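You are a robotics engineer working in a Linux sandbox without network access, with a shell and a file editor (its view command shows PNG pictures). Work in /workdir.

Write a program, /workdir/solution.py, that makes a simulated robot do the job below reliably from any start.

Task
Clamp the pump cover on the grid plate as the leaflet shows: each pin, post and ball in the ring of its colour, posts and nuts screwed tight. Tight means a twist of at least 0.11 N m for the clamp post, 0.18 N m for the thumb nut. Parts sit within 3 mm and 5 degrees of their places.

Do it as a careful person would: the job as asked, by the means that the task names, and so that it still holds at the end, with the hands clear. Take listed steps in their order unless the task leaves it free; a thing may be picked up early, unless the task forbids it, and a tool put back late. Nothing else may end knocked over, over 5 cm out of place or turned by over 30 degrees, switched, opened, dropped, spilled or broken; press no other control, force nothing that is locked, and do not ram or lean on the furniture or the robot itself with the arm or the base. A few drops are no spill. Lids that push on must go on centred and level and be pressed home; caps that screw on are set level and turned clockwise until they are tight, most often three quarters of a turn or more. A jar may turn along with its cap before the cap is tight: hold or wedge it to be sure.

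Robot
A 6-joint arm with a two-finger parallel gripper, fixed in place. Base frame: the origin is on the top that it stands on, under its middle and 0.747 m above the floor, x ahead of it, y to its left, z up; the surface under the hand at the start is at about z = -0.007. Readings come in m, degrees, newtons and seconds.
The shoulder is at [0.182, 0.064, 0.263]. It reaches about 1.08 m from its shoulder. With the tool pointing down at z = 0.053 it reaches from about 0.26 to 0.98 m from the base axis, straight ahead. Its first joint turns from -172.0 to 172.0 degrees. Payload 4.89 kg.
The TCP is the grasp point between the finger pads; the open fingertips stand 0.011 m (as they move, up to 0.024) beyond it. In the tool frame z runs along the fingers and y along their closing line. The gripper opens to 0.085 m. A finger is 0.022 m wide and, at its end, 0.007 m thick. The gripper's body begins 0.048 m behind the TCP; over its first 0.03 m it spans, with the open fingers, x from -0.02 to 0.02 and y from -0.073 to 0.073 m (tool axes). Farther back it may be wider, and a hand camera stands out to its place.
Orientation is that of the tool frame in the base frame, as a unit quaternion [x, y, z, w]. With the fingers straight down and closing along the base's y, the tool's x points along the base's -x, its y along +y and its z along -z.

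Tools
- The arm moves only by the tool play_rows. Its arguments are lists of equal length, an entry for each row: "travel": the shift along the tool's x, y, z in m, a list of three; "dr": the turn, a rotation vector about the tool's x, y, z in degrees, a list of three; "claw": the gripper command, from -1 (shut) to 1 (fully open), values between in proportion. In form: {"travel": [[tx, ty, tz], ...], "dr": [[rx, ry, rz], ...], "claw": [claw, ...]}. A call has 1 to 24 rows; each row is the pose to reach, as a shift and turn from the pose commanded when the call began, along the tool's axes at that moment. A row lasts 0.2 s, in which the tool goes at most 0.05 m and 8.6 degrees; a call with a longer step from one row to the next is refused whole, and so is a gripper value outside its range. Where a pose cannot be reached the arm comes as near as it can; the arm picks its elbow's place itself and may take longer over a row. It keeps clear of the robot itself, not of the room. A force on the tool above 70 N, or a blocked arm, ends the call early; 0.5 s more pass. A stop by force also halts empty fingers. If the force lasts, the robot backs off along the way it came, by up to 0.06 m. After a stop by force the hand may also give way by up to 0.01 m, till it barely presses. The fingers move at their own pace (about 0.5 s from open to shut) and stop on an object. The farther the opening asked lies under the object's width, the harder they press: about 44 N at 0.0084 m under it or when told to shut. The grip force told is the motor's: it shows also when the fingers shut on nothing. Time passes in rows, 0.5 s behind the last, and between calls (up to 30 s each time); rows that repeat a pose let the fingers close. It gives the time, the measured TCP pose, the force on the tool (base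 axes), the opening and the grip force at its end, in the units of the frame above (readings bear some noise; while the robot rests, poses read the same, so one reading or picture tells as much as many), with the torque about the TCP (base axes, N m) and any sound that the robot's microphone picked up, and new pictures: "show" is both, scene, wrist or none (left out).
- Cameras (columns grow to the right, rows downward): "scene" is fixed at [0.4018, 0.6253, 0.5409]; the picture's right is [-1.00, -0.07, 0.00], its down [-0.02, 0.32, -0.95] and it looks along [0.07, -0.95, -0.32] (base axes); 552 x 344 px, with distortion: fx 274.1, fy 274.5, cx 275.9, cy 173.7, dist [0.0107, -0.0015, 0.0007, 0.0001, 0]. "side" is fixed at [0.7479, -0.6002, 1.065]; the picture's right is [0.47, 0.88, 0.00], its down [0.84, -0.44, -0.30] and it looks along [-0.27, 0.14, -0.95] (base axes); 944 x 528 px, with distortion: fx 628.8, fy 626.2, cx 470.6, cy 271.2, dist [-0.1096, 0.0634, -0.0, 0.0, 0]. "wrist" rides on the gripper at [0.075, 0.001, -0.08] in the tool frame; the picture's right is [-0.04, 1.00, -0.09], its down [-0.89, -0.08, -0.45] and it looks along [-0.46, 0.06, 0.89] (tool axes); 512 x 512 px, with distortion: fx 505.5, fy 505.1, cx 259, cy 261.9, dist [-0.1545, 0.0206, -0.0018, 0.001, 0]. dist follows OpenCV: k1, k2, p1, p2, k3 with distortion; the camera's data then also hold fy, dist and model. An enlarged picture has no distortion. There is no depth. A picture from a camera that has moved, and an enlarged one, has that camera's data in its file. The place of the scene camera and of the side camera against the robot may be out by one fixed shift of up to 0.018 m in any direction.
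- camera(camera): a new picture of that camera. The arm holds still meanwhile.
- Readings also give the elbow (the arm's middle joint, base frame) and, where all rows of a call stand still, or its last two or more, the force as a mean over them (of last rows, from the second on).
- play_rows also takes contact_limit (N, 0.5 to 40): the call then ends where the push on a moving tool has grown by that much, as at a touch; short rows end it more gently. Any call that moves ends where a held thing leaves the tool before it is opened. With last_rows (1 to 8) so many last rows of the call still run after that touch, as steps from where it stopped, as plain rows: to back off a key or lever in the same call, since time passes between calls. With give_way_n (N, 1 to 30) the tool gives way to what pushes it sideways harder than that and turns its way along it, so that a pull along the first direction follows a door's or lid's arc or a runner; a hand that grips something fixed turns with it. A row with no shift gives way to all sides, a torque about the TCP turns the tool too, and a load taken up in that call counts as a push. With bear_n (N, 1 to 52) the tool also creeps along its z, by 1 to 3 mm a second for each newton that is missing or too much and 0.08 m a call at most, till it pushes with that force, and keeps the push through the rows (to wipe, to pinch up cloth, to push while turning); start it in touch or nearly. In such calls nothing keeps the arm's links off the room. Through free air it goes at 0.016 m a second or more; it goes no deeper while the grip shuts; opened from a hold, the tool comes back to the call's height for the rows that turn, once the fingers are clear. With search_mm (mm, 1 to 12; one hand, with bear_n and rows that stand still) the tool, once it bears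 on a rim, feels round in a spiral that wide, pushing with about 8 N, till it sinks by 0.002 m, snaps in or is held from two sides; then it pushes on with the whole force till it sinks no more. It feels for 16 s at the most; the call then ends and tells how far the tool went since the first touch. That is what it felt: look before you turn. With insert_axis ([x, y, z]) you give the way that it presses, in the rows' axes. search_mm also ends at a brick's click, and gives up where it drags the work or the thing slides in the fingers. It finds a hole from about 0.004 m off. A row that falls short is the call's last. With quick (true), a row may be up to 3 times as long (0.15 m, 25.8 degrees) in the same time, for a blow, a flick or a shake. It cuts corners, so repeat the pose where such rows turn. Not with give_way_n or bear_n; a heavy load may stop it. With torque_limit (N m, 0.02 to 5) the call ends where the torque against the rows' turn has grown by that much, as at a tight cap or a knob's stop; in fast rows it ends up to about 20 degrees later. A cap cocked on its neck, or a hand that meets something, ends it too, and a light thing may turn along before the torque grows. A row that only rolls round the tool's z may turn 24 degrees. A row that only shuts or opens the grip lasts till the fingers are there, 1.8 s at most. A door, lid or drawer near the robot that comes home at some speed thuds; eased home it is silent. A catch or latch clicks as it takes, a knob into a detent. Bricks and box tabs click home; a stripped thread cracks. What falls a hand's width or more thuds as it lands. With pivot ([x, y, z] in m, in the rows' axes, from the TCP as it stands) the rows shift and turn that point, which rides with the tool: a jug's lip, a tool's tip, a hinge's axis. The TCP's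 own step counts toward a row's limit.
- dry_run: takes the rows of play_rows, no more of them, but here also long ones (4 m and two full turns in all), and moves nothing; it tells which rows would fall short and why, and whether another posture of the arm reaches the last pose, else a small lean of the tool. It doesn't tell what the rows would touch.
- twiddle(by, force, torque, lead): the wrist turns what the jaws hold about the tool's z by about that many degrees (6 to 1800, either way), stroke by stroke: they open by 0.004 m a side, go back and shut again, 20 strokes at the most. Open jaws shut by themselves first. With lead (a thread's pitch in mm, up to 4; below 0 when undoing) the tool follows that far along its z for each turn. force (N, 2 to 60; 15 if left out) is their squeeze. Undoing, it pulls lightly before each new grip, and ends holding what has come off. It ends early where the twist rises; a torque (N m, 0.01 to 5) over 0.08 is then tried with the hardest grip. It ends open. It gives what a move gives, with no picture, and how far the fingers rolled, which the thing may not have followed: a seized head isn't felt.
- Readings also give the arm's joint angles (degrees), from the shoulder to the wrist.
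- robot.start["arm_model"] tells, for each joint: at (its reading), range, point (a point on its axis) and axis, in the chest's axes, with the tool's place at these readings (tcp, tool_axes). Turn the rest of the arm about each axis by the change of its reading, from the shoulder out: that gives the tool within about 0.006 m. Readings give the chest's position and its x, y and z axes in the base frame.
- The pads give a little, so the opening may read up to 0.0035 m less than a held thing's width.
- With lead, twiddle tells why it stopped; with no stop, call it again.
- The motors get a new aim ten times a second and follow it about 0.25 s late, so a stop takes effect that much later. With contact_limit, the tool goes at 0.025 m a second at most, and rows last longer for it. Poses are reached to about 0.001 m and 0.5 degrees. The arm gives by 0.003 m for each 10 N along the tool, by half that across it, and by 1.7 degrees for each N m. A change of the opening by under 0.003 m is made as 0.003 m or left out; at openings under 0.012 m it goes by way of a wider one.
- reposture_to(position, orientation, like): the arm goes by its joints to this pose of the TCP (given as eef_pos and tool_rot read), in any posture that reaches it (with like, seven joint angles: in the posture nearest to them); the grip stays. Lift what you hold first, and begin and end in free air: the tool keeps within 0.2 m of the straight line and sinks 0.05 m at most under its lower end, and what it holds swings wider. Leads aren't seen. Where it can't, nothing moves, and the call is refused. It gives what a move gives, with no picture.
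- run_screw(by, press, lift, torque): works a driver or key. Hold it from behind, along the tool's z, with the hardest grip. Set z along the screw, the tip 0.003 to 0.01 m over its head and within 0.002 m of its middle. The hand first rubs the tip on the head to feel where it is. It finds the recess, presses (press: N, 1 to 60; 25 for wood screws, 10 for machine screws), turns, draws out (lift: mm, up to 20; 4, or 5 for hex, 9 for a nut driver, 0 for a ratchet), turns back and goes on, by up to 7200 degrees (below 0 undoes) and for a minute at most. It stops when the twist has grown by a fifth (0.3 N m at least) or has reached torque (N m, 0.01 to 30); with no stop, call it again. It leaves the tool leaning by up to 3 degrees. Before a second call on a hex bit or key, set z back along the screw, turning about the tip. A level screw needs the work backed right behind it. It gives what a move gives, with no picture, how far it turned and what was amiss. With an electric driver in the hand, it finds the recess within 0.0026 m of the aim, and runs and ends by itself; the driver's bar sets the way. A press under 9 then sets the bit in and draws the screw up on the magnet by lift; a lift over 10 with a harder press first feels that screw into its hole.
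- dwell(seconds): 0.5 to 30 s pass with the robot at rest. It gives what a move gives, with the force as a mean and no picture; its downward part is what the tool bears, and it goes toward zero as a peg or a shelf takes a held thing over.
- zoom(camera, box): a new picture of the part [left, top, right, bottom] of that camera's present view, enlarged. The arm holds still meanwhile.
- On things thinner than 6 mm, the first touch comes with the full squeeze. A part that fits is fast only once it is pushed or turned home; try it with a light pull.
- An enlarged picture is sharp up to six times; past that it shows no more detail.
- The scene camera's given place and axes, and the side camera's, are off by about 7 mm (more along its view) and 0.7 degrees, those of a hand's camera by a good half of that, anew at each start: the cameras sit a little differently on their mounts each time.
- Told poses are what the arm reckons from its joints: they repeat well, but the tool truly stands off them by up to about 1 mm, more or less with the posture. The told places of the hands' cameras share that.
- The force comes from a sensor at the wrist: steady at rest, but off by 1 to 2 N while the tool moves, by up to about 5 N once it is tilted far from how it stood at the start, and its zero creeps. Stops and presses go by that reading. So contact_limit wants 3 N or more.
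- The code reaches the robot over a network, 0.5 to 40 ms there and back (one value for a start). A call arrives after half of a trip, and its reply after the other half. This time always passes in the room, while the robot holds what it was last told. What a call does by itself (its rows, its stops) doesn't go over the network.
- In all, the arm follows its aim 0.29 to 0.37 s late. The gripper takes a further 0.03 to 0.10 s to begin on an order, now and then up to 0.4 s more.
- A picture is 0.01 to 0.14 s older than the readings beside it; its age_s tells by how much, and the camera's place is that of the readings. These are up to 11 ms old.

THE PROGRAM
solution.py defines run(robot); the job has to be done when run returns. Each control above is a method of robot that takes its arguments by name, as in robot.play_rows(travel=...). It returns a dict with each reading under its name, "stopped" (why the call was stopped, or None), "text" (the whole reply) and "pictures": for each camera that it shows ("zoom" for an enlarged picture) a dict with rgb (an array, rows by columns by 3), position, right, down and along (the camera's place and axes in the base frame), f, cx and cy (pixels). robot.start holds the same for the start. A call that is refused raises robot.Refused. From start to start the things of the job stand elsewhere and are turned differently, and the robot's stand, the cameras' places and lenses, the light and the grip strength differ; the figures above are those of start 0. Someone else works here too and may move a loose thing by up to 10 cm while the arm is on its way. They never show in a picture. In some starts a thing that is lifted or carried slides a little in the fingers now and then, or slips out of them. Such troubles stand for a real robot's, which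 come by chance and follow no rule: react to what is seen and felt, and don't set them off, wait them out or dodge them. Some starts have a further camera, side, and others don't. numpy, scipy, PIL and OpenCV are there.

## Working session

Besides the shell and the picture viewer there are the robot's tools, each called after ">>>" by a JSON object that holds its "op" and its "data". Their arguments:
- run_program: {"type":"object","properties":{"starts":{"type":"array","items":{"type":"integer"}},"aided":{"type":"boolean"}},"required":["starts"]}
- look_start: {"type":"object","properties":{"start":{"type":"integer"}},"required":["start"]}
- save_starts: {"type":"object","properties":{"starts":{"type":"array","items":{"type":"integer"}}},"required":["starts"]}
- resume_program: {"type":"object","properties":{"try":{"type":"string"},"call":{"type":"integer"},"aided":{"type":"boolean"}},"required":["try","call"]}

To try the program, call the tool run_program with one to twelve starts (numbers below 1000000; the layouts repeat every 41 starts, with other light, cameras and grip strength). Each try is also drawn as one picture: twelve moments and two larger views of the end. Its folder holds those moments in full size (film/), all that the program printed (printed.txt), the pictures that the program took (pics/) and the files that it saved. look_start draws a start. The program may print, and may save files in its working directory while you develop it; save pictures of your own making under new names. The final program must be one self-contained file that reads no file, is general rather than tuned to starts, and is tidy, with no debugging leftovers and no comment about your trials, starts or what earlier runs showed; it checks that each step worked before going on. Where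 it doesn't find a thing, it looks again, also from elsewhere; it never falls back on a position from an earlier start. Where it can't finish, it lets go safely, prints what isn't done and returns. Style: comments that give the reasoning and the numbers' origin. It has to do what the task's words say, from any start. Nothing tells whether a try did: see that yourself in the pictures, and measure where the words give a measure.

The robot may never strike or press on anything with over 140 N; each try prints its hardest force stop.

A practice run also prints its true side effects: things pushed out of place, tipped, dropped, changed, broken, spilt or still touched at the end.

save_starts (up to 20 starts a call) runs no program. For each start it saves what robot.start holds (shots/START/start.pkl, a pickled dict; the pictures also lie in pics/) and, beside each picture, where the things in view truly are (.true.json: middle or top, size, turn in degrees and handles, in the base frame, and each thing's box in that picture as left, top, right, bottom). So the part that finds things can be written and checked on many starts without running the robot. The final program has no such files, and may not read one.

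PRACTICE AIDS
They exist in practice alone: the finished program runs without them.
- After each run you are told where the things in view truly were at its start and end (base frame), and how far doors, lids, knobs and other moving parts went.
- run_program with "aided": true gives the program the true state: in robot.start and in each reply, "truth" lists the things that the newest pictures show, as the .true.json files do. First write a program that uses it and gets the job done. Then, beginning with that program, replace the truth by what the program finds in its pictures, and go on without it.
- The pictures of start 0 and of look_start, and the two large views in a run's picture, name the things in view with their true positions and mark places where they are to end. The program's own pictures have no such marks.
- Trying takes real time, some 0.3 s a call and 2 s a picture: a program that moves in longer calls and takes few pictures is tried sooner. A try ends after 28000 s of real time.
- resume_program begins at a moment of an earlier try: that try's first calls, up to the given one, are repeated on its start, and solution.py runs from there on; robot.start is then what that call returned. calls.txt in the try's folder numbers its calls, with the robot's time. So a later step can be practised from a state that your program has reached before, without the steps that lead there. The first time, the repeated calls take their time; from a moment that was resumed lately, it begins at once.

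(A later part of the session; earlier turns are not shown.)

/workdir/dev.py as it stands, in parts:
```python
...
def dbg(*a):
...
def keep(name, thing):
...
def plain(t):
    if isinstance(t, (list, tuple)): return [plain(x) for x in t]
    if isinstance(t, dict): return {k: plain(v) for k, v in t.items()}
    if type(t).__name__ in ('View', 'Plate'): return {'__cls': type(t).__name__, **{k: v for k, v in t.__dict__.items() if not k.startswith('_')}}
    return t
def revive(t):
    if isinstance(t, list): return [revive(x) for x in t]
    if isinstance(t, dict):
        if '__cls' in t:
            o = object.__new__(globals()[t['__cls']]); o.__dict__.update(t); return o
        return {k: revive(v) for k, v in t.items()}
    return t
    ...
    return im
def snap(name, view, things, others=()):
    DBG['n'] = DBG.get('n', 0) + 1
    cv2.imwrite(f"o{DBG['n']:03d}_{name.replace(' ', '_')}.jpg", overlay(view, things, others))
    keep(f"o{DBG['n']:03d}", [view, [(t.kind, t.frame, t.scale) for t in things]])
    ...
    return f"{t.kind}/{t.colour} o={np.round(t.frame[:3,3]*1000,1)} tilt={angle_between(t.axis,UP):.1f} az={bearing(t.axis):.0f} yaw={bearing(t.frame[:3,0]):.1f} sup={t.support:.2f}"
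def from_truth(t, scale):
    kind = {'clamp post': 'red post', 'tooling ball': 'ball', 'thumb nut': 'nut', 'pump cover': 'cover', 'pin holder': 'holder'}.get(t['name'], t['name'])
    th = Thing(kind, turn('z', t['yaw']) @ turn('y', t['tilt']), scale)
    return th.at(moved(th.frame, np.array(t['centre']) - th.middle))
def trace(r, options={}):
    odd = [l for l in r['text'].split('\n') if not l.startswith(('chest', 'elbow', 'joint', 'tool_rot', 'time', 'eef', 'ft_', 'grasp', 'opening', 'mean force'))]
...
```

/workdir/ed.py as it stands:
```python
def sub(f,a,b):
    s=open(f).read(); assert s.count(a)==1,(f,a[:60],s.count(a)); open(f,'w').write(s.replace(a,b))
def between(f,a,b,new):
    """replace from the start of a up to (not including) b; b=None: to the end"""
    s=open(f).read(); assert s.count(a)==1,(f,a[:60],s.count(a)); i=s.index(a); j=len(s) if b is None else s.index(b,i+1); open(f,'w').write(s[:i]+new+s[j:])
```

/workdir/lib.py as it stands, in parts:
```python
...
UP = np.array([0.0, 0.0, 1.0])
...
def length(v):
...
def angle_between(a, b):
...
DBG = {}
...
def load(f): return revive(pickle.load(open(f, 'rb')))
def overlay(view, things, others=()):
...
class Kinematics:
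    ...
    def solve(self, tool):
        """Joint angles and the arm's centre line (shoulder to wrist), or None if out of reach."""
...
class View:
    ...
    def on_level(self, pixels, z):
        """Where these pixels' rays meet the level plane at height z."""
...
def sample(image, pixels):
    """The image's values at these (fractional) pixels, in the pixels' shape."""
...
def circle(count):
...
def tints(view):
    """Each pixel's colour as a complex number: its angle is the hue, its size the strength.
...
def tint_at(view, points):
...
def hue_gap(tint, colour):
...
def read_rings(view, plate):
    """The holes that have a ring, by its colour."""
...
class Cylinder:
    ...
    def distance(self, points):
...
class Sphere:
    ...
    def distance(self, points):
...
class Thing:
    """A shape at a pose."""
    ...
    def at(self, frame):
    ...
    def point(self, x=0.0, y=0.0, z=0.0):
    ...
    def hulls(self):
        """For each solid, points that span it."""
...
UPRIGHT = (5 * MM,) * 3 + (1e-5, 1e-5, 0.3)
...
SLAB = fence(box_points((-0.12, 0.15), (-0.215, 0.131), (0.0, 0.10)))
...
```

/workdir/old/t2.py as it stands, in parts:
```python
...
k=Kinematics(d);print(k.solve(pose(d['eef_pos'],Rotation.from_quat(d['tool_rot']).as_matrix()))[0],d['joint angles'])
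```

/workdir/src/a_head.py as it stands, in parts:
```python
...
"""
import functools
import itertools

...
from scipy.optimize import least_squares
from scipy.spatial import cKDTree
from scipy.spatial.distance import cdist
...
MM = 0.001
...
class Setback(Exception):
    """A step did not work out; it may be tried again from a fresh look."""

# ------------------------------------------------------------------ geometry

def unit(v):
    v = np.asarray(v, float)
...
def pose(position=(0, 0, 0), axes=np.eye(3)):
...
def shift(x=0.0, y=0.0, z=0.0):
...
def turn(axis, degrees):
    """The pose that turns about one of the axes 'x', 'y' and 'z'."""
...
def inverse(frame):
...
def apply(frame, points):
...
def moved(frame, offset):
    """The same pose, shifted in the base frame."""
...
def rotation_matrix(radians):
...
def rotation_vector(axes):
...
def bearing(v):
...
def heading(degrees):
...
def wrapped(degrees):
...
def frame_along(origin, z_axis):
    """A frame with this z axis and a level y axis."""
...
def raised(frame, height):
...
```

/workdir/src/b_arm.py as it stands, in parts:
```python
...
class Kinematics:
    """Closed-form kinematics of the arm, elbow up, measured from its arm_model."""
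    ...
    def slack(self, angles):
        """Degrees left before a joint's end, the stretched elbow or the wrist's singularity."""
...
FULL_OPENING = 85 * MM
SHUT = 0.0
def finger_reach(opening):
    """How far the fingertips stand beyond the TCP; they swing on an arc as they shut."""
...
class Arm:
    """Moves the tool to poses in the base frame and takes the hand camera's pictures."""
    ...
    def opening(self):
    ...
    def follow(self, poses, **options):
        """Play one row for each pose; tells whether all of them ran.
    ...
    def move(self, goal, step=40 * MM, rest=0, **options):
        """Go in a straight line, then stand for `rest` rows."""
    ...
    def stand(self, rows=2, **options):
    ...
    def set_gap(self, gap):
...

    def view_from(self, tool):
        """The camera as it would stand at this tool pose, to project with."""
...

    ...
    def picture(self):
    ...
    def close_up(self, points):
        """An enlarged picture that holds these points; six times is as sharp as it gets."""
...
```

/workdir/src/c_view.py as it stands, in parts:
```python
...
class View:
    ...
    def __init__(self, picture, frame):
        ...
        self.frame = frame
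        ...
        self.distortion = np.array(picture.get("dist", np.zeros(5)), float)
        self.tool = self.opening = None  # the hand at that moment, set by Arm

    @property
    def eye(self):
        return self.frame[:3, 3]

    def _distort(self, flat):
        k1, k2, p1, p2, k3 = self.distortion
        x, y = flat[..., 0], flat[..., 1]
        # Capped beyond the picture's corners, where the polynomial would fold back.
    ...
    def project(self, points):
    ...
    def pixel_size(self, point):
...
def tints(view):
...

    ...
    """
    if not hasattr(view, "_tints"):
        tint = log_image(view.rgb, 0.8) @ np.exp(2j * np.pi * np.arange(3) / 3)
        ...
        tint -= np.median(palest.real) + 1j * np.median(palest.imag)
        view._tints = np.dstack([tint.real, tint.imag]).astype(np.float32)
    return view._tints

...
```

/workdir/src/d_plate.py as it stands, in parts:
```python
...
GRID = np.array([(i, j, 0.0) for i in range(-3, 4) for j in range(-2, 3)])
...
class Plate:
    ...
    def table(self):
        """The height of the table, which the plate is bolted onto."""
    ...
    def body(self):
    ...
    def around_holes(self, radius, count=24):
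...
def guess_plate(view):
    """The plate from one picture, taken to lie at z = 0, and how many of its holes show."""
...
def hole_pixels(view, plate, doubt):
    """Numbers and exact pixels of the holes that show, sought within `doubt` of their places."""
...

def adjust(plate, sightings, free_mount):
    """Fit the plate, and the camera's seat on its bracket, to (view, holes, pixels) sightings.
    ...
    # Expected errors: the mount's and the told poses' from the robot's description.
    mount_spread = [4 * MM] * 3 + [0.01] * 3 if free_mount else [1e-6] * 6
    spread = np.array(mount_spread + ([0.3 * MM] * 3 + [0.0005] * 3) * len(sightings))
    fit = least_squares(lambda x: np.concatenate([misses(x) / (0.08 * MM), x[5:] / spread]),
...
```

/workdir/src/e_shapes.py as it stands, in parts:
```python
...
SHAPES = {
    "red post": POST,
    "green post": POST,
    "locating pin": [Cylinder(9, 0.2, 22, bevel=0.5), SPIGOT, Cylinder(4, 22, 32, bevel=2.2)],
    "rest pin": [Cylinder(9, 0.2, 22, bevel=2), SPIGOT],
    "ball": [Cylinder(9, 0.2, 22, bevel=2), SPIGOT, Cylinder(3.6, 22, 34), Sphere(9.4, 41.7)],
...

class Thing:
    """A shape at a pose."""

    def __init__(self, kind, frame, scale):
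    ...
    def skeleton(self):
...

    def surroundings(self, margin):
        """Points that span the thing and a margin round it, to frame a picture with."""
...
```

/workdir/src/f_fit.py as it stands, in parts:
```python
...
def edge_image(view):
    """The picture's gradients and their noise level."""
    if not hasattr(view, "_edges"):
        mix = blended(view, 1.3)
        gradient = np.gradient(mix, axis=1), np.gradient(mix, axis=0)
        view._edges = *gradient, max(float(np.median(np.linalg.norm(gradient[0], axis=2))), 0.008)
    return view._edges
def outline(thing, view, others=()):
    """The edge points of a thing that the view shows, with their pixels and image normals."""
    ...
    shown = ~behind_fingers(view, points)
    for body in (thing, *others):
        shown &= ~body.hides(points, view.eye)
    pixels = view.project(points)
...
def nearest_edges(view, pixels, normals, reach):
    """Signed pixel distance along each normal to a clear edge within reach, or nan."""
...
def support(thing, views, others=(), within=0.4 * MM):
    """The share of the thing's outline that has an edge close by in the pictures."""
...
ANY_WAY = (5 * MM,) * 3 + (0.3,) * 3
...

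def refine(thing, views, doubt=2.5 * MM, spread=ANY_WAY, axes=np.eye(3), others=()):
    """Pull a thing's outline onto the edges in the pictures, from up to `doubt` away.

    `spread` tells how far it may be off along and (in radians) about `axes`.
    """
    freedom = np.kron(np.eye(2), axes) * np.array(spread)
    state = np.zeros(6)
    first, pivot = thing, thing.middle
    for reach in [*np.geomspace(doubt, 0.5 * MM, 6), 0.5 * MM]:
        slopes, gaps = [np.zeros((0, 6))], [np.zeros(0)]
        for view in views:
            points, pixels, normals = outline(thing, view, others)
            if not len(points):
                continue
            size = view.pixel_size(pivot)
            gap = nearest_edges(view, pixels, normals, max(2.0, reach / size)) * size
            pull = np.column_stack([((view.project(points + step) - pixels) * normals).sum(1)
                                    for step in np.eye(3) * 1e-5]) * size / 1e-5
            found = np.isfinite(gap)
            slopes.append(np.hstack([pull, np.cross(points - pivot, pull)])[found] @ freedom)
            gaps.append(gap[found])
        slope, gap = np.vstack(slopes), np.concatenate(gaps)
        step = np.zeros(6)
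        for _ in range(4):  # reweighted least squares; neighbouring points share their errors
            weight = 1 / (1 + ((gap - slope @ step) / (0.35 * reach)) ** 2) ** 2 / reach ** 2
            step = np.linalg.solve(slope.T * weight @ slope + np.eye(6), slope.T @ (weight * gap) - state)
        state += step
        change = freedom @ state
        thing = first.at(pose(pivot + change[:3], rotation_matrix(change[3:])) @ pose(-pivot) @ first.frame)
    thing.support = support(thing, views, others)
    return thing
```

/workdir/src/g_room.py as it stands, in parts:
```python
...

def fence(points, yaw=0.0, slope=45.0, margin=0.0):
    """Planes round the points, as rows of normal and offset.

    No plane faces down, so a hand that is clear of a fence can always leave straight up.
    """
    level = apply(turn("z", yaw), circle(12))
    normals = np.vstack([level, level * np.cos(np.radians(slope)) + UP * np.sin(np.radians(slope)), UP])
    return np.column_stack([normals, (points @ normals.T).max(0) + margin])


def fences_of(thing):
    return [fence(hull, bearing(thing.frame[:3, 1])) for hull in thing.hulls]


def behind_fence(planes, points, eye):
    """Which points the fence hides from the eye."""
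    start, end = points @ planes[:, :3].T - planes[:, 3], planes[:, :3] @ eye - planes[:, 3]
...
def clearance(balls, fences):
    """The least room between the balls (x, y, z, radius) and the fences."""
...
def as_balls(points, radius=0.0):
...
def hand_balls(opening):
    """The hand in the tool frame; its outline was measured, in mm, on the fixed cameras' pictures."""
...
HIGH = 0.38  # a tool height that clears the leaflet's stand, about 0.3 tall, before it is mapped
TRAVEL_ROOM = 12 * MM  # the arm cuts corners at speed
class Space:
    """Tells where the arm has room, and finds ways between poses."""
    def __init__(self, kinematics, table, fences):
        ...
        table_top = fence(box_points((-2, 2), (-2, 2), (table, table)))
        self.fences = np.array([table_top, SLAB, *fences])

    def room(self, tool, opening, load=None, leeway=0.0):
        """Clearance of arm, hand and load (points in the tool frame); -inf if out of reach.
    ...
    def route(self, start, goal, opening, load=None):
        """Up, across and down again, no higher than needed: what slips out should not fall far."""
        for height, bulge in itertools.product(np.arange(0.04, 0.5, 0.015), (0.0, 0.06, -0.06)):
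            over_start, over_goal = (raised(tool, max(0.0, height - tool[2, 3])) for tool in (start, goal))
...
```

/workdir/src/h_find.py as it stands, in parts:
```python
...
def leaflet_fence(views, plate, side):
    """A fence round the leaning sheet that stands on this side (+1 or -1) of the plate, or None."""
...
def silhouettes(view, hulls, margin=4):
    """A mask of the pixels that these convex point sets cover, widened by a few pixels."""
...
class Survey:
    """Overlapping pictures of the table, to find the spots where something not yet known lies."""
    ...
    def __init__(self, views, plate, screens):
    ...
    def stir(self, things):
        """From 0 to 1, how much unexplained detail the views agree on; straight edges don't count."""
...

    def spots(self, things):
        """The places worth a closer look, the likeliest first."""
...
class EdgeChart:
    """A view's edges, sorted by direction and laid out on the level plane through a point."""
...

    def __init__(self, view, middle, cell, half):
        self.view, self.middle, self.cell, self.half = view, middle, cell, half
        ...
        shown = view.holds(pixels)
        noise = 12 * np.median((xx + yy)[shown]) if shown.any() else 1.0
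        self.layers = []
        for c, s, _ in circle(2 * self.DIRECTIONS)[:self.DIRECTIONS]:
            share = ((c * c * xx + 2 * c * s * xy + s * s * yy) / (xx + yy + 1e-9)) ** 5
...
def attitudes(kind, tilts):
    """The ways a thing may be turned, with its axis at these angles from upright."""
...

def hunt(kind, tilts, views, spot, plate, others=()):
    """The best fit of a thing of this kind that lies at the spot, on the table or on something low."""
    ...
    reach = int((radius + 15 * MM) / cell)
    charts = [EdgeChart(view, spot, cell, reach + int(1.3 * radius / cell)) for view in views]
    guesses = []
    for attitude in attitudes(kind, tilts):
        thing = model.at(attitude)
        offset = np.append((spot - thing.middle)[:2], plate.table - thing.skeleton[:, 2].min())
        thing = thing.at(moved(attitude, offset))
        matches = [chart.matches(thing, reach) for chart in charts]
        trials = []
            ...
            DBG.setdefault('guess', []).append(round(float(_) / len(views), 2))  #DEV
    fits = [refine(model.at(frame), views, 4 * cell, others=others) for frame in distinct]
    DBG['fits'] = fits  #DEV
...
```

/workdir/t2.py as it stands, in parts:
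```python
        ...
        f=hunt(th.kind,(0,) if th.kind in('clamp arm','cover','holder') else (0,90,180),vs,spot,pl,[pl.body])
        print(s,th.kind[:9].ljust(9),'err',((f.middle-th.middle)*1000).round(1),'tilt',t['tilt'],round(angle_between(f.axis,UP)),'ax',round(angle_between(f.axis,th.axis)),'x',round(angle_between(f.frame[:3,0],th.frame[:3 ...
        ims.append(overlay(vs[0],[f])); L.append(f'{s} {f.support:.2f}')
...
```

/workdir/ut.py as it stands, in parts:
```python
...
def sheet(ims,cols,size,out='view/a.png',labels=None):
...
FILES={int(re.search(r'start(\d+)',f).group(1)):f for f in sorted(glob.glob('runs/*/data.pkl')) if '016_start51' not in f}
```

```bash
cd /workdir && python3 - <<'E'
from ed import *
between('src/f_fit.py','def refine',None,'''def refine(thing, views, doubt=2.5 * MM, spread=ANY_WAY, axes=np.eye(3), others=()):
    """Pull a thing's outline onto the edges in the pictures, from up to `doubt` away.

    `spread` tells how far it may be off along and (in radians) about `axes`.  Each picture
    may also slide by about a thousandth of its distance, as the told poses are no truer.
    """
    freedom = np.kron(np.eye(2), axes) * np.array(spread)
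    state = np.zeros(6 + 2 * len(views))
    first, pivot, slid = thing, thing.middle, views
    for reach in [*np.geomspace(doubt, 0.5 * MM, 6), 0.5 * MM]:
        slopes, gaps = [np.zeros((0, len(state)))], [np.zeros(0)]
        for which, view in zip(np.eye(len(views)), slid):
            points, pixels, normals = outline(thing, view, others)
            if not len(points):
                continue
            size = view.pixel_size(pivot)
            gap = nearest_edges(view, pixels, normals, max(2.0, reach / size)) * size
            pull = np.column_stack([((view.project(points + step) - pixels) * normals).sum(1)
                                    for step in np.eye(3) * 1e-5]) * size / 1e-5
            slide = np.kron(which, normals * 0.001 * view.focal * size)
            found = np.isfinite(gap)
            slopes.append(np.hstack([np.hstack([pull, np.cross(points - pivot, pull)]) @ freedom, slide])[found])
            gaps.append(gap[found])
        slope, gap = np.vstack(slopes), np.concatenate(gaps)
        step = np.zeros(len(state))
        for _ in range(4):  # reweighted least squares; neighbouring points share their errors
            weight = 1 / (1 + ((gap - slope @ step) / (0.35 * reach)) ** 2) ** 2 / reach ** 2
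            step = np.linalg.solve(slope.T * weight @ slope + np.eye(len(state)), slope.T @ (weight * gap) - state)
        state += step
        change = freedom @ state[:6]
        thing = first.at(pose(pivot + change[:3], rotation_matrix(change[3:])) @ pose(-pivot) @ first.frame)
        slid = [view.slid(0.001 * by * view.focal) for view, by in zip(views, state[6:].reshape(-1, 2))]
    thing.support = support(thing, slid, others)
    thing.slide = state[6:]  #DEV
    return thing
''')
sub('src/f_fit.py','''    if not hasattr(view, "_edges"):
''','''    if "edges" not in view.cache:
''')
s=open('src/f_fit.py').read().replace('view._edges','view.cache["edges"]'); open('src/f_fit.py','w').write(s)
s=open('src/c_view.py').read().replace('if not hasattr(view, "_tints"):','if "tints" not in view.cache:').replace('view._tints','view.cache["tints"]'); open('src/c_view.py','w').write(s)
sub('src/c_view.py','''set by Arm

''','''set by Arm
        self.cache = {}  # images worked out from this one

    def slid(self, pixels):
        other = copy.copy(self)
        other.centre = self.centre + pixels
        return other

''')
sub('src/a_head.py','import functools\n','import copy\nimport functools\n')
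sub('dev.py',"if not k.startswith('_')}}","if not k.startswith('_') and k != 'cache'}}")
sub('dev.py',"o.__dict__.update(t); return o","o.__dict__.update(t); o.cache = {}; return o")
between('dev.py','def from_truth','def trace','''def from_truth(t, scale):
    kind = {'clamp post': 'red post', 'tooling ball': 'ball', 'thumb nut': 'nut', 'pump cover': 'cover', 'pin holder': 'holder'}.get(t['name'], t['name'])
    th = Thing(kind, turn('z', t['yaw']) @ turn('y', t['tilt']), scale)
    return th.at(moved(th.frame, np.array(t['centre']) - th.middle))
''')
E
python3 build.py --lib; sed -i "s/round(time.time()-t0,1))/f.slide.round(1))/" t2.py; python3 t2.py 48 56 | cut -c1-42,60-
```

```text
48 red post  err [ 0.1 -2.  -0.5] tilt 90  0.69, 0.65] [0.75, 0.59, 0.38] [-0.  -0.4 -0.4 -0. ]
48 holder    err [ 0.  -0.7  1.5] tilt 0 0.53, 0.46] [0.95, 0.23, 0.37] [ 0.3 -1.6 -1.5 -1. ]
48 ball      err [ 2.  -2.4 -2.2] tilt 63 63, 0.61, 0.56] [0.38, 0.35, 0.34] [-0.2 -0.2 -0.2  0.2]
48 rest pin  err [ 0.9 -1.4 -0.5] tilt 0 0, 0.79, 0.51] [0.93, 0.6, 0.27] [-0.3 -0.2 -0.2  0.3]
48 locating  err [-0.3 -1.5 -0.1] tilt 0 0, 0.44, 0.43] [0.83, 0.19, 0.27] [-0.2 -0.3 -0.3  0.2]
48 red post  err [ 0.3 -1.7 -1.4] tilt 90 , 0.65, 0.64] [0.69, 0.36, 0.53] [-0.4 -0.6 -0.6  0.3]
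48 locating  err [ 0.5 -1.2 -0.3] tilt 0 0, 0.45, 0.42] [0.86, 0.27, 0.22] [-0.2 -0.4 -0.4  0.2]
48 clamp arm err [ 0.5 -1.7  0.4] tilt 0 10.84, 0.58] [0.95, 0.85, 0.34] [ 0.2 -0.7 -0.7 -0.3]
48 nut       err [ 0.4 -1.5  0.1] tilt 0 3 0.69, 0.51] [0.85, 0.46, 0.23] [-0.2 -0.4 -0.4  0.2]
48 cover     err [-0.4 -0.9 -0.1] tilt 0 00.63, 0.57] [0.9, 0.48, 0.49] [-0.3 -0.6 -0.5  0.1]
48 nut       err [ 0.5 -1.7  0.2] tilt 0 3 0.7, 0.51] [0.82, 0.48, 0.23] [-0.1 -0.2 -0.3  0. ]
48 clamp arm err [-0.  -1.6  0.3] tilt 0 10.88, 0.57] [0.89, 0.79, 0.33] [-0.1 -0.5 -0.6  0.1]
56 holder    err [0.4 0.5 0.6] tilt 0 0 ax.54, 0.48] [0.77, 0.18, 0.2] [ 0.6 -0.  -0.1 -1.1]
56 locating  err [ 0.7 -0.3 -0.8] tilt 0 0, 0.38, 0.37] [0.79, 0.23, 0.21] [ 0.4  0.4  0.5 -0.3]
56 red post  err [ 0.4  0.7 -0.8] tilt 90 , 0.67, 0.52] [0.73, 0.56, 0.26] [ 0.3  0.5  0.4 -0.4]
56 red post  err [-0.2  0.1 -1.4] tilt 90 , 0.7, 0.64] [0.76, 0.6, 0.39] [ 0.2  0.3  0.2 -0.3]
56 locating  err [ 2.4 -0.3  0.3] tilt 22 66, 0.63, 0.47] [0.47, 0.31, 0.24] [-0.   0.3  0.3 -0.1]
56 rest pin  err [ 0.5  0.3 -1.1] tilt 0 0 0.74, 0.48] [0.94, 0.62, 0.31] [ 0.4  0.4  0.3 -0.5]
56 ball      err [0.4 0.7 0.3] tilt 89 89 0.55, 0.51] [0.72, 0.27, 0.31] [ 0.6  0.2  0.  -0.6]
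56 clamp arm err [0.4 1.2 1.3] tilt 0 0 ax6, 0.65] [0.93, 0.84, 0.33] [ 0.6 -0.1 -0.4 -0.6]
56 nut       err [ 0.3  0.8 -0.6] tilt 0 2 0.66, 0.5] [0.84, 0.47, 0.25] [ 0.1  0.3  0.2 -0.2]
56 cover     err [-0.   0.4 -1.5] tilt 0 00.59, 0.59] [0.85, 0.45, 0.4] [ 0.5  0.2  0.2 -0.3]
56 nut       err [ 0.4 -0.  -1. ] tilt 0 3 0.66, 0.5] [0.84, 0.44, 0.24] [ 0.2  0.2  0.2 -0.2]
56 clamp arm err [0.5 1.5 0.9] tilt 0 1 ax4, 0.65] [0.85, 0.76, 0.32] [ 0.7  0.4  0.2 -0.7]
```

View /workdir/view/a.png

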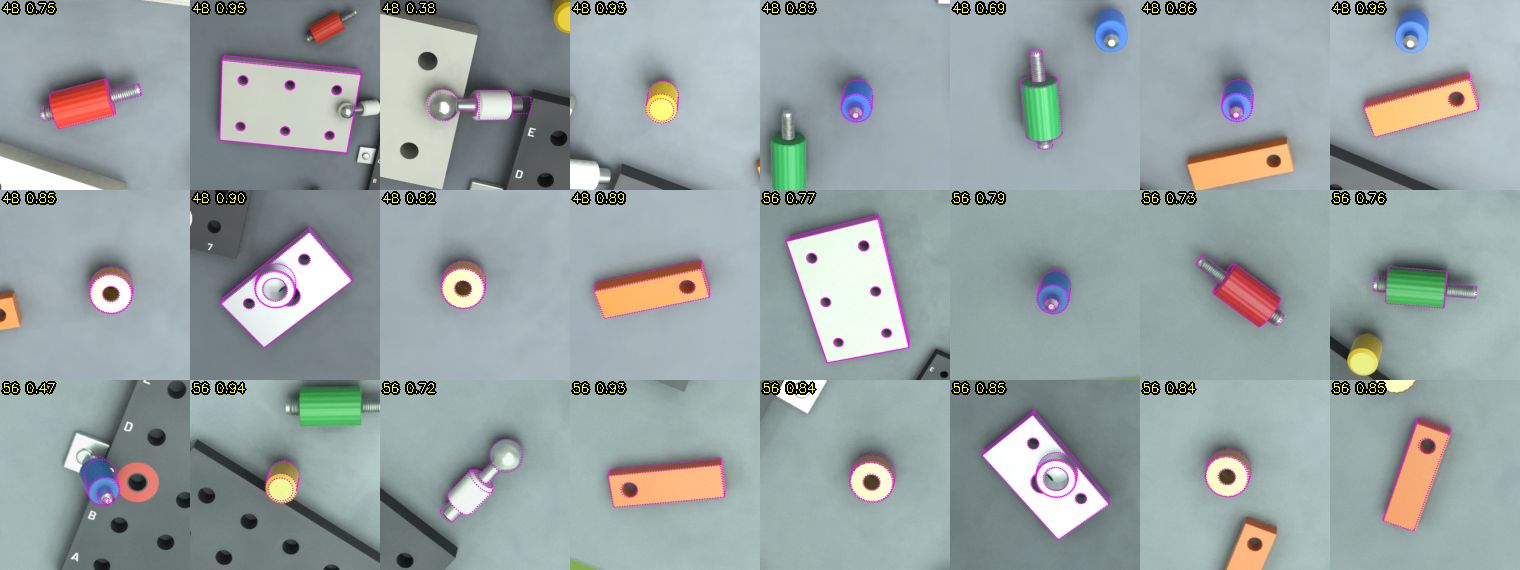

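```bash
cd /workdir && python3 - <<'E'
from ed import *
sub('src/h_find.py','def __init__(self, view, middle, cell, half):','def __init__(self, view, middle, cell, half, known):')
sub('src/h_find.py','''        noise = 12 * np.median((xx + yy)[shown]) if shown.any() else 1.0
''','''        noise = 12 * np.median((xx + yy)[shown]) if shown.any() else 1.0
        shown &= sample(np.uint8(silhouettes(view, [hull for thing in known for hull in thing.hulls])), pixels) == 0
''')
sub('src/h_find.py','''    charts = [EdgeChart(view, spot, cell, reach + int(1.3 * radius / cell)) for view in views]
''','''    known = [thing for thing in others if thing.kind not in ("plate", "holder")]
    charts = [EdgeChart(view, spot, cell, reach + int(1.3 * radius / cell), known) for view in views]
''')
sub('src/f_fit.py','''    for body in (thing, *others):
''','''    for body in (thing, *(other for other in others if length(other.point() - thing.point()) < 0.2)):
''')
E
cat >> src/h_find.py <<'E'


COLOURS = {"red post": ("red",), "green post": ("green",), "locating pin": ("blue",), "rest pin": ("yellow",),
           "nut": ("yellow", "orange"), "clamp arm": ("orange",), "ball": (), "cover": ()}
# Outline support: a right fit gets 0.65 to 0.97, a wrong one up to 0.5 and bare table 0.15.
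SURE, LIKELY = 0.68, 0.52


def coloured(tint, colours):
    """Which of these tints are of one of the colours."""
    return (abs(tint) > 0.2) & np.any([hue_gap(tint, colour) < 17 for colour in colours], axis=0)


def colour_fits(thing, views):
    tint = np.vstack([tints(view)[silhouettes(view, thing.hulls[:1], 0)] for view in views]) @ np.array([1, 1j])
    strong = (abs(tint) > 0.2).sum()
    if not COLOURS[thing.kind]:
        return strong < 0.3 * len(tint)
    return coloured(tint, COLOURS[thing.kind]).sum() > max(0.5 * strong, 0.08 * len(tint))  # brass glares white


def identify(kinds, views, spot, plate, others):
    """The part, of one of these kinds, that the close views show at the spot, or None."""
    disc = spot + (circle(24) * np.linspace(2, 26, 13)[:, None, None] * MM).reshape(-1, 3)
    tint = np.concatenate([tint_at(view, disc) for view in views])
    gaudy = [kind for kind in kinds if COLOURS[kind] and coloured(tint, COLOURS[kind]).mean() > 0.01]
    plain = [kind for kind in kinds if not COLOURS[kind]]
    fits = []
    for leaning, group in itertools.product((False, True), (gaudy, plain)):
        for kind in group:
            tilts = [tilt for tilt in range(0, 181, 15) if bool(tilt % 90) == leaning]
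            fit = hunt(kind, tilts, views, spot, plate, others)
            fits += [fit] if colour_fits(fit, views) else []
        best = max(fits, key=lambda fit: fit.support, default=None)
        if best and best.support > SURE:
            break
    DBG['all'] = [(f.kind, round(f.support, 2)) for f in fits]  #DEV
    return best if best and best.support > LIKELY else None
E
python3 - <<'E'
from ed import *
between('/workdir/src/h_find.py','def attitudes','def hunt','''def attitudes(kind, tilts):
    """The ways a thing may be turned, with its axis at these angles from upright."""
    if kind not in ("clamp arm", "cover", "holder"):
        return [turn("z", yaw) @ turn("y", tilt) for tilt in tilts
                for yaw in np.linspace(0, 360, 1 + int(47 * np.sin(np.radians(tilt))), endpoint=False)]
    # A flat thing lies on a face, or is propped up a little by something low.
    tips = [turn("x", -tilt) for tilt in tilts if tilt % 90 == 0]
    tips += [turn(axis, sign * 18) for axis in "xy" for sign in (-1, 1) if 15 in tilts]
    return [turn("z", yaw) @ tip for tip in tips for yaw in range(0, 360, 6)]


''')
E
python3 build.py --lib; cat > t3.py <<'E'
from ut import *
import sys
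from multiprocessing import Pool
def job(s):
    cv2.setNumThreads(1)
    D=load(FILES[s]); pl=D['plate']; fe=leaflet_fence(D['leaf'],pl,1); pl.rings=read_rings(D['scan'][-1],pl)
    S=Survey(D['wide'],pl,[SLAB,fe]); out=[]
    T=[from_truth(t,pl.scale) for t,_ in D['close']]
    for th,(t,vs) in zip(T,D['close']):
        one=S.stir([o for o in T if o is not th]); d=th.distance(S.ground)
        spot=S.ground[np.unravel_index((one*(d<0.008)).argmax(),d.shape)]
        t0=time.time()
        if th.kind=='holder':
            vs=sorted(D['wide'],key=lambda v:length(v.project(spot)-(256,200)))[:2]
            f=hunt('holder',[0],vs,spot,pl); DBG['all']=[round(f.support,2)]
        else: f=identify(list(COLOURS),vs,spot,pl,[pl.body])
        bad=f is None or f.kind[-4:]!=th.kind[-4:] or length(f.middle-th.middle)>0.003 or (f.support<0.68) or (abs(angle_between(f.axis,UP)-t['tilt'])>5 and f.kind!='clamp arm') or (f.kind in('clamp arm','cover') and angle_between(f.frame[:3,0],th.frame[:3,0])>4)
        out.append((bad,f"{s} {th.kind} {f and ((f.middle-th.middle)*1000).round(1)} tilt {t['tilt']} {f and round(angle_between(f.axis,UP))} {DBG['all']} {time.time()-t0:.1f}",overlay(vs[0],[f] if f else []),time.time()-t0))
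    return out
R=sum(Pool(2).map(job,list(FILES)),[])
B=[r for r in R if r[0]]; print(len(R),len(B),np.mean([r[3] for r in R]))
for r in B: print(r[1])
sheet([r[2] for r in B],8,190,labels=[r[1][:12] for r in B])
E
OMP_NUM_THREADS=1 OPENBLAS_NUM_THREADS=1 python3 t3.py
```

```text
168 12 1.4161778546514965
43 red post [-0.3  1.1  1.6] tilt 90 91 [('red post', 0.65), ('cover', 0.22), ('red post', 0.45), ('cover', 0.23)] 8.1
17 holder [-1.4  3.1  3. ] tilt 0 0 [0.85] 0.6
44 holder [ 1.5 -2.4 -7.4] tilt 0 8 [0.91] 0.6
45 holder [-0.2  0.2  0.4] tilt 180 0 [0.93] 0.6
46 holder [-0.4 -1.  -1.5] tilt 180 2 [0.93] 0.6
50 holder [ 0.1 -0.8  1. ] tilt 180 0 [0.87] 0.6
50 nut [48.5 11.9 -2.9] tilt 0 1 [('rest pin', 0.32), ('nut', 0.88), ('clamp arm', 0.94)] 1.4
53 clamp arm [2.8 0.5 1.7] tilt 0 1 [('rest pin', 0.31), ('nut', 0.19), ('clamp arm', 0.95)] 1.8
53 clamp arm [1.5 1.5 2.3] tilt 0 1 [('rest pin', 0.32), ('clamp arm', 0.95)] 2.1
53 nut [-47.5   4.2  -3.4] tilt 0 0 [('rest pin', 0.28), ('nut', 0.85), ('clamp arm', 0.95)] 1.7
60 red post [ 1.8 -1.5 -2.1] tilt 90 90 [('green post', 0.73)] 0.4
60 red post [ 2.6  0.4 -2.2] tilt 90 89 [('red post', 0.71)] 0.4
```

```bash
cd /workdir && python3 - <<'E'
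from ed import *
between('src/g_room.py','def fence(','def behind_fence','''def fence(points, yaw=0.0, slope=45.0, margin=0.0):
    """Planes round the points, as rows of normal and offset; the margin widens them sideways.

    No plane faces down, so a hand that is clear of a fence can always leave straight up.
    """
    level = apply(turn("z", yaw), circle(12))
    normals = np.vstack([level, level * np.cos(np.radians(slope)) + UP * np.sin(np.radians(slope)), UP])
    offsets = (points @ normals.T).max(0) + margin * np.linalg.norm(normals[:, :2], axis=1)
    return np.column_stack([normals, offsets])


def fences_of(things, margin=0.0):
    return [fence(hull, bearing(thing.frame[:3, 1]), margin=margin) for thing in things for hull in thing.hulls]


''')
sub('src/h_find.py','''    tips = [turn("x", -tilt) for tilt in tilts if tilt % 90 == 0]
''','''    tips = [rest for rest in RESTS[kind] if round(angle_between(rest[:3, 2], UP)) in tilts]
''')
sub('src/h_find.py','if kind not in ("clamp arm", "cover", "holder"):','if kind in ROUND:')
sub('src/e_shapes.py','''

class Thing:''','''ROUND = ("red post", "green post", "locating pin", "rest pin", "ball", "nut")
# The ways that each kind can rest on the table, the handiest first.
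RESTS = {kind: [turn("y", tilt) for tilt in (0, 90, 180)] for kind in SHAPES}
RESTS.update({"red post": [turn("y", 90)], "green post": [turn("y", 90)],
              "clamp arm": [np.eye(4), turn("x", 90)], "holder": [np.eye(4)]})


class Thing:''')
sub('src/e_shapes.py','''    def surroundings(''','''    def resting(self, place, height):
        """The same thing with its middle over a place and its lowest point at this height."""
        return self.at(moved(self.frame, np.append((place - self.middle)[:2], height - self.skeleton[:, 2].min())))

    def trued(self, within=4.0):
        """The same thing exactly upright or lying if it is nearly so; a fit's tilt is a few degrees off."""
        frame = frame_along(self.point(), self.axis) if self.kind in ROUND else self.frame
        for axis in (*frame[:3, :3].T, *-frame[:3, :3].T):
            if angle_between(axis, UP) < within:
                frame = pose(self.middle, rotation_matrix(np.cross(axis, UP))) @ pose(-self.middle) @ frame
        return self.at(frame)

    def surroundings(''')
sub('src/h_find.py','''        thing = model.at(attitude)
        offset = np.append((spot - thing.middle)[:2], plate.table - thing.skeleton[:, 2].min())
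        thing = thing.at(moved(attitude, offset))
''','''        thing = model.at(attitude).resting(spot, plate.table)
''')
sub('src/h_find.py','''    def spots(self, things):''','''    def best_views(self, point):
        """The two views that show this point from nearest."""
        cell = np.unravel_index(np.linalg.norm(self.ground - point, axis=2).argmin(), self.ground.shape[:2])
        showing = [view for view, shown in zip(self.views, self.shown) if shown[cell]]
        return sorted(showing, key=lambda view: length(view.project(point) - view.centre * (1, 0.8)))[:2]

    def spots(self, things):''')
E
cat > src/i_bench.py <<'E'
# ------------------------------------------------------------- the bench's map

KIT = ["red post", "green post", "ball", "rest pin", "locating pin", "locating pin", "cover",
       "clamp arm", "clamp arm", "nut", "nut", "holder"]
RINGS = {"red": 1, "green": 1, "white": 1, "yellow": 1, "blue": 2}
PRESENT = 0.45  # the support below which a part is not where it was thought to be


class Bench:
    """What is known of the things on the table, and the looking that keeps it true."""

    def __init__(self, arm):
        self.arm = arm
        self.plate = None
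        self.screens = [SLAB]  # fences round what is tall enough to block the view
        self.loose, self.fitted = [], []
        self.ground = []  # points known to be on the table

    def others(self, thing=None):
        """All that is known, but for this thing."""
        return [self.plate.body, *(other for other in self.loose + self.fitted if other is not thing)]

    def space(self, margin=0.0, things=None):
        if self.plate is None:
            return Space(self.arm.kinematics, 0.0, self.screens)
        things = self.others() if things is None else things
        return Space(self.arm.kinematics, self.plate.table, self.screens + fences_of(things, margin))

    def missing(self):
        known = collections.Counter(thing.kind for thing in self.loose + self.fitted)
        return list(collections.Counter(KIT) - known)

    def travel(self, goal, load=None):
        """Take the tool to the goal round all that is known; tells whether it got there."""
        route = self.space().route(self.arm.tool, goal, max(self.arm.gap, self.arm.opening), load)
        return bool(route) and self.arm.follow(route + [goal] * 2)

    def face(self, target, height=HIGH, side=None, lean=0, unlike=()):
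        """Aim the camera at a target, along a line of sight unlike those of the given views.

        `side` is the hand's turn from facing away from the base, `lean` its tilt toward the
        base; both are wishes, and give way to what is in reach and in clear sight.
        """
        arm, space = self.arm, self.space()
        arm.gap = FULL_OPENING
        yaw = bearing(-arm.tool[:3, 0]) if side is None else bearing(target) + side
        changes = itertools.product(range(-165, 181, 15), range(-30, 31, 10), np.arange(height, HIGH + MM, 0.07))
        tries = 0
        for swing, tip, level in sorted(changes, key=lambda c: abs(c[0]) / 25 + abs(c[1]) / 10 + c[2] / 0.02):
            tool = shift(z=level) @ turn("z", yaw + swing) @ turn("y", 180 + lean + tip)
            camera = arm.view_from(tool)
            tool = moved(tool, target - camera.on_level(camera.centre * (1, 0.85), target[2]))
            eye = arm.view_from(tool).eye
            sight = as_balls(np.linspace(target + 0.04 * unit(eye - target), eye, 30), 0.02)
            if (angle_between(eye - target, UP) > 60 or clearance(sight, np.array(self.screens)) < 0
                    or any(angle_between(eye - target, view.eye - target) < 30 for view in unlike)
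                    or space.room(tool, FULL_OPENING) < 2 * TRAVEL_ROOM):
                continue
            if self.travel(tool):
                return True
            tries += 1
            if tries == 6:
                break
        dbg('cannot face', target, tries)  #DEV
        return False

    def close_ups(self, points, height=None):
        """Enlarged pictures of these points from two sides, by default from about 0.2 m."""
        target, views = points.mean(0), []
        for _ in range(2):
            if self.face(target, height or target[2] + 0.11, unlike=views):
                views.append(self.arm.close_up(points))
        if not views:
            raise Setback("no clear view")
        return views

    def find_plate(self):
        for radius, turned in itertools.product((0.6, 0.85, 0.4), (-25, -50, 0, -75, 25, 50, -100, 75)):
            if not self.face(radius * heading(turned), side=0):
                continue
            plate, holes = guess_plate(self.arm.picture())
            for lean in (10, -5):  # a plate seen in part is misplaced, so centre on it and look again
                if holes < 15 or not self.face(plate.middle, side=0, lean=lean):
                    break
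                view = self.arm.picture()
                plate, holes = guess_plate(view)
                if holes < 31:  # a grid that is out by a row or a column has 30 at most
                    continue
                plate.rings = read_rings(view, plate)
                if {colour: len(found) for colour, found in plate.rings.items()} == RINGS:
                    self.plate = plate
                    return
        raise Setback("the grid plate was not found")

    def find_leaflet(self):
        """The leaflet stands along one of the plate's long sides, most likely the yellow ring's."""
        plate = self.plate
        likely = np.sign(GRID[plate.rings["yellow"][0], 1] + 0.5)
        for side in (likely, -likely):
            views = []
            for x in (-0.2, -0.07, 0.07, 0.2):
                target = apply(plate.frame, (x, side * 0.33, 0.15))
                if self.face(target, side=bearing(side * plate.frame[:3, 1]) - bearing(target), lean=-30):
                    views.append(self.arm.picture())
            planes = leaflet_fence(views, plate, side)
            if planes is not None:
                self.screens.append(planes)
                return views, side
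        raise Setback("the leaflet's stand was not found, so the arm cannot keep clear of it")

    def calibrate(self):
        """Measure the plate, and the camera's seat on the hand, from views that differ in every way."""
        plate, sightings = self.plate, []
        mount, miss = np.eye(4), np.inf
        for height, side, lean in [(0.3, 0, 20), (0.2, 0, -15), (0.16, 70, 0), (0.3, 150, 0),
                                   (0.16, -70, 0), (0.11, 0, 10)]:
            if not self.face(plate.middle, height, side, lean):
                continue
            view = self.arm.close_up(plate.around_holes(15 * MM).reshape(-1, 3))
            holes, pixels = hole_pixels(view, plate, 12 * MM)
            if len(holes) >= 12:
                sightings.append((view, holes, pixels))
            if len(sightings) >= 2:
                plate, mount, miss = adjust(plate, sightings)
        dbg('calib', [len(s[1]) for s in sightings], plate.middle, bearing(plate.frame[:3, 0]), plate.scale, miss)  #DEV
        if len(sightings) < 4 or miss > 0.15 * MM:
            raise Setback("the plate's holes could not be measured")
        plate.rings, self.plate = self.plate.rings, plate
        self.arm.mount_error = self.arm.mount_error @ mount
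        return mount

    def set_up(self):
        self.plate, self.screens = None, [SLAB]
        self.find_plate()
        views, side = self.find_leaflet()
        mount = self.calibrate()
        for view in views:
            view.frame = view.frame @ mount
        truer = leaflet_fence(views, self.plate, side)
        self.screens[1] = self.screens[1] if truer is None else truer
        self.ground = list(self.plate.body.hulls[0])

    def survey(self, side, spread):
        """Picture the table; drop what is no longer at its place, and examine what is new."""
        plate, views = self.plate, []
        for y, xs in ((-0.13, np.linspace(-0.36, 0.36, 5)), (0.13, np.linspace(0.36, -0.36, 5))):
            for x in xs:
                if self.face(apply(plate.frame, (spread * x, spread * y, 0)), side=side):
                    views.append(self.arm.picture())
        survey = Survey(views, plate, self.screens)
        keep(f"survey{int(self.arm.reading['time_s'])}", dict(views=views, plate=plate, screens=self.screens))  #DEV
        self.loose = [thing for thing in self.loose
                      if refine(thing, survey.best_views(thing.middle), others=self.others(thing)).support > LIKELY]
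        tried = []
        while self.missing() and len(tried) < 30:
            spots = [spot for spot in survey.spots(self.loose + self.fitted)
                     if all(length(spot - other) > 15 * MM for other in tried)]
            if not spots:
                break
            thing = self.examine(spots[0], survey)
            dbg('spot', spots[0], thing and tell(thing), DBG.get('all'))  #DEV
            if thing is None:
                tried.append(spots[0])
            else:
                self.loose.append(thing)
                self.ground.append(thing.middle)

    def examine(self, spot, survey):
        kinds = self.missing()
        if "holder" in kinds:  # large and only an obstacle, so the survey's own pictures will do
            kinds.remove("holder")
            views = survey.best_views(spot)
            holder = hunt("holder", [0], views, spot, self.plate, self.others(), UPRIGHT) if views else None
            if holder and holder.support > LIKELY:
                return holder.resting(holder.middle, self.plate.table)
        try:
            views = self.close_ups(spot + circle(12) * 0.07, HIGH) if kinds else None
        except Setback:
            return None
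        keep(f"spot{int(self.arm.reading['time_s'])}", dict(views=views, spot=spot))  #DEV
        return identify(kinds, views, spot, self.plate, self.others()) if views else None

    def take_stock(self):
        """Find all of the kit; what is hidden from one side is sought from another, and farther out."""
        for side, spread in ((0, 1.0), (120, 1.3), (-120, 0.8)):
            self.survey(side, spread)
            if not self.missing():
                return

    def measure(self, part):
        """A loose part's exact pose from a fresh, close look, entered in the map."""
        views = self.close_ups(part.surroundings(12 * MM))
        fit = refine(part, views, 4 * MM, others=self.others(part))
        if fit.support < SURE:
            fit = identify([part.kind], views, np.append(part.middle[:2], self.plate.middle[2]),
                           self.plate, self.others(part))
        snap('measure', views, [fit] if fit else [])  #DEV
        if fit is None:
            raise Astray(f"the {part.kind} is no longer where it was")
        dbg('measured', tell(fit), (fit.middle - part.middle) * 1000)  #DEV
        self.loose[self.loose.index(part)] = part = fit.trued()
        return part
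E
cat > src/j_grip.py <<'E'
# --------------------------------------------------------------------- grips

Handle = collections.namedtuple("Handle", "frame width cost")  # mm; the jaws close along the frame's y
Grip = collections.namedtuple("Grip", "tool width cost")
Transfer = collections.namedtuple("Transfer", "grip gap target")


def round_handles(z, width):
    return [Handle(shift(z=z) @ turn("z", spin), width, 0) for spin in range(0, 360, 15)]


def flat_handles(frame, width, cost):
    return [Handle(frame @ turn("z", spin), width, cost) for spin in (0, 180)]


def end_handles(bottom, top):
    """By its two ends, for a part that lies so close to something that no finger fits beside it."""
    return [handle for aside in (0, -6, 6)
            for handle in flat_handles(shift(y=aside, z=(bottom + top) / 2) @ turn("x", 90), top - bottom, MAKESHIFT)]


MAKESHIFT = 100  # the cost of a grip that is good enough only to move a part on the table
HANDLES = {
    "red post": round_handles(20, 21.7) + end_handles(-8, 52),
    "green post": round_handles(20, 21.7) + end_handles(-8, 52),
    "locating pin": round_handles(15.5, 18) + end_handles(-11, 32),
    "rest pin": round_handles(15.5, 18) + end_handles(-11, 22),
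    "ball": round_handles(15.5, 18.4) + end_handles(-11, 51),
    "nut": round_handles(14, 25.3),
    "clamp arm": [handle for x in (19, 9, 29, 39) for handle in flat_handles(shift(x, 0, 5), 19.6, abs(x - 19))]
    + flat_handles(shift(21.5, 0, 5) @ turn("z", 90), 64.6, MAKESHIFT),
    "cover": round_handles(21.5, 32) + [handle for x in (0, -35, 35)
                                        for handle in flat_handles(shift(x, 12, 6), 53.7, MAKESHIFT)],
}
LEAST_ROOM = 0.8 * MM
# How carefully a grip keeps off its neighbours: the margin round them and the jaws' spare opening.
ROOMY, SNUG, TIGHT = (4 * MM, 12 * MM), (1.5 * MM, 8 * MM), (0.0, 5 * MM)


def tilt_of(tool):
    return angle_between(tool[:3, 2], -UP)


def grips_on(part):
    """All the ways to take hold of a part from above, the best first."""
    grips = []
    for handle, lean in itertools.product(HANDLES[part.kind], range(0, 360, 15)):
        axes = (part.frame @ handle.frame @ turn("y", lean))[:3, :3]
        across, closing, along = abs(axes[2])
        if axes[2, 2] > -0.45 or closing > 0.35:  # the hand leans 63 degrees at most, the jaws 20
            continue
        # The fingertips go 6 mm past the handle, or less where the table is in the way;
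        # the bite is how far their lowest corner then reaches below the handle.
        width = handle.width * MM * part.scale
        tool = pose(part.point(*handle.frame[:3, 3]), axes) @ shift(z=6 * MM - finger_reach(width))
        full = 6 * along + 11 * across
        for bite in {full, *(min(full, less) for less in (8.5, 7, 5, 3))}:
            cost = handle.cost + 0.5 * tilt_of(tool) + 100 * closing + 3 * (full - bite)
            grips.append(Grip(raised(tool, (full - bite) * MM), width, cost))
    return sorted(grips, key=lambda grip: grip.cost)


def plan_transfer(bench, part, targets, care, makeshift):
    """The best grip that takes the part to one of the target poses, or None.

    Targets are pairs of a thing and a cost.
    """
    margin, spare = care
    here = bench.space(margin)
    spaces = [bench.space(margin, [*bench.others(part), target]) for target, _ in targets]

    def strain(space, tool, width):
        """What speaks against this pose of the hand: inf if it doesn't fit, also a hand's breadth higher."""
        if min(space.room(tool, width + spare), space.room(tool, width + 2 * margin + 3 * MM),
               space.room(raised(tool, 0.07), width + spare)) < LEAST_ROOM:
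            return np.inf
        return max(0.0, 20 - space.kinematics.slack(space.kinematics.solve(tool)[0]))

    best, lowest = None, np.inf
    for grip in grips_on(part):
        if grip.cost >= min(lowest, np.inf if makeshift else MAKESHIFT):
            break
        cost = grip.cost + strain(here, grip.tool, grip.width)
        cost += sum(30 for tried in bench.failed_grips if np.allclose(tried, grip.tool, atol=0.4)
                    and length(tried[:3, 3] - grip.tool[:3, 3]) < 0.02)
        for (target, extra), there in zip(targets, spaces):
            tool = target.frame @ inverse(part.frame) @ grip.tool
            # With the camera on the upper side it looks along the part, and judges its aim best.
            total = cost + extra + 0.5 * tilt_of(tool) + 5 * (1 - tool[2, 0])
            if total < lowest and tilt_of(tool) < 63:
                total += strain(there, tool, grip.width)
                if total < lowest:
                    best, lowest = Transfer(grip, grip.width + spare, target), total
    return best


def parking_places(bench, part):
    """Poses for a part on clear stretches of the table in easy reach, with their costs."""
    plate = bench.plate
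    x, y = np.meshgrid(np.arange(-0.4, 0.4, 0.02), np.arange(-0.24, 0.24, 0.02))
    places = apply(plate.frame, np.column_stack([x.ravel(), y.ravel(), 0 * x.ravel()]))
    places = places[Delaunay(np.array(bench.ground)[:, :2]).find_simplex(places[:, :2]) >= 0]
    places[:, 2] = plate.table
    fences = np.array(bench.screens + fences_of(bench.others(part)))
    free = np.array([clearance(as_balls(place[None]), fences) for place in places])
    awkward = np.maximum(abs(np.linalg.norm(places, axis=1) - 0.6) - 0.17, 0)
    costs = 1000 * np.maximum(0.07 - free, 0) + 500 * awkward + 40 * np.linalg.norm(places - part.middle, axis=1)
    chosen = []
    for index in np.argsort(costs):
        if len(chosen) < 3 and all(length(places[index] - places[other]) > 0.06 for other in chosen):
            chosen.append(index)
    rests = RESTS[part.kind][:2]
    targets = [(part.at(turn("z", yaw) @ rest).resting(places[index], plate.table), costs[index] + 80 * rank)
               for index in chosen for rank, rest in enumerate(rests) for yaw in range(0, 360, 30)]
    return [(target, cost) for target, cost in targets if clearance(as_balls(target.skeleton), fences) > 10 * MM]
E
cat > src/k_job.py <<'E'
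# ------------------------------------------------------------------- the job

# Thread pitch in mm, and the twist to ask for: two thirds over the task's 0.11 and 0.18 N m,
# as the wrist's sensor is off by some hundredths.
Thread = collections.namedtuple("Thread", "pitch torque")
THREADS = {"red post": Thread(1.5, 0.2), "green post": Thread(1.5, 0.2), "nut": Thread(1.25, 0.3)}
# How high above its seat, in mm, each part first meets its hole, pin or stud.
LEAD_IN = {"red post": 8, "green post": 8, "ball": 11, "rest pin": 11, "locating pin": 11,
           "cover": 10, "clamp arm": 18, "nut": 8}
PUSH_FITS = ("ball", "rest pin", "locating pin")
GIVE = 0.3 * MM  # how far the arm yields to each newton along the tool


def leaflet_steps(plate):
    """Each part in its seat, in the leaflet's order, placed by the rings as they are on this plate."""
    def seat(kind, point, height=0, yaw=0.0):
        return Thing(kind, pose(point + height * MM * plate.scale * UP) @ turn("z", yaw), plate.scale)

    rings = {colour: plate.holes[holes] for colour, holes in plate.rings.items()}
    (red,), (green,), (white,), (yellow,) = (rings[colour] for colour in ("red", "green", "white", "yellow"))
    middle, along = rings["blue"].mean(0), rings["blue"][1] - rings["blue"][0]
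    along *= np.sign(np.cross(along, yellow - middle)[2])  # the cover's wide side lies on the rest pin
    return [seat("green post", green), seat("red post", red),
            seat("ball", white), seat("rest pin", yellow), *(seat("locating pin", hole) for hole in rings["blue"]),
            seat("cover", middle, 22, bearing(along)),
            *(seat("clamp arm", post, 34, bearing(middle - post)) for post in (green, red)),
            *(seat("nut", post, 44) for post in (green, red))]


def misfit(part, seat):
    """How far a part is from its seat: sideways, upward, and turned (degrees)."""
    offset = part.point() - seat.point()
    twist = 0.0 if part.kind in ROUND else abs(wrapped(bearing(part.frame[:3, 0]) - bearing(seat.frame[:3, 0])))
    return length(offset[:2]), offset[2], max(twist, angle_between(part.axis, UP))


class Hand:
    """Takes hold of parts, carries them and lets them go."""

    def __init__(self, bench):
        self.bench, self.arm = bench, bench.arm
        self.load = None  # the part held, posed in the tool frame
        self.width = self.gap = 0.0
        self.tare = np.zeros(3)

    def holds(self):
        """The pads give, so a held part reads up to 3.5 mm narrower than it is."""
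        return -4 * MM < self.arm.opening - self.width < 2.5 * MM

    def check_hold(self):
        if not self.holds():
            kind, self.load = self.load.kind, None
            raise Astray(f"the {kind} is not in the fingers")

    def hover_over(self, part, tool, gap):
        """Bring the open fingers above a part, and see where exactly it is from there."""
        arm = self.arm
        arm.gap = self.gap = gap
        tips = apply(tool, hand_balls(round(gap, 3))[:, :3])[:, 2].min()
        if not self.bench.travel(raised(tool, max(part.skeleton[:, 2].max() - tips, 15 * MM) + 4 * MM)):
            raise Setback(f"no way to the {part.kind}")
        view = arm.close_up(part.surroundings(8 * MM))
        seen = refine(part, [view], 3 * MM, (3 * MM, 3 * MM, 1e-6, 1e-5, 1e-5, 0.1), others=self.bench.others(part))
        snap('hover', [view], [seen]); dbg(' hover', tell(seen), (seen.middle - part.middle) * 1000)  #DEV
        if seen.support < PRESENT:
            raise Astray(f"the {part.kind} is no longer where it was")
        return seen

    def lower_onto(self, tool):
        """Go down to a grip in two stages; the second makes up for what the first one missed."""
        arm = self.arm
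        arm.move(raised(tool, arm.tool[2, 3] - tool[2, 3] - 2 * MM))
        if arm.move(raised(tool, 4 * MM), 4 * MM, contact_limit=5):
            arm.move(tool, 1.5 * MM, contact_limit=5)
        dbg(' lowered', (arm.tool - tool)[:3, 3] * 1000)  #DEV
        if length((arm.tool - tool)[:3, 3]) > 2.5 * MM:
            raise Setback("the fingers met something on their way down")

    def pick(self, part, transfer):
        arm, grip = self.arm, transfer.grip
        self.bench.failed_grips.append(grip.tool)  # until it has held
        seen = self.hover_over(part, grip.tool, transfer.gap)
        if part.kind in ROUND and abs(part.axis[2]) > 0.99:  # it has no turn to follow
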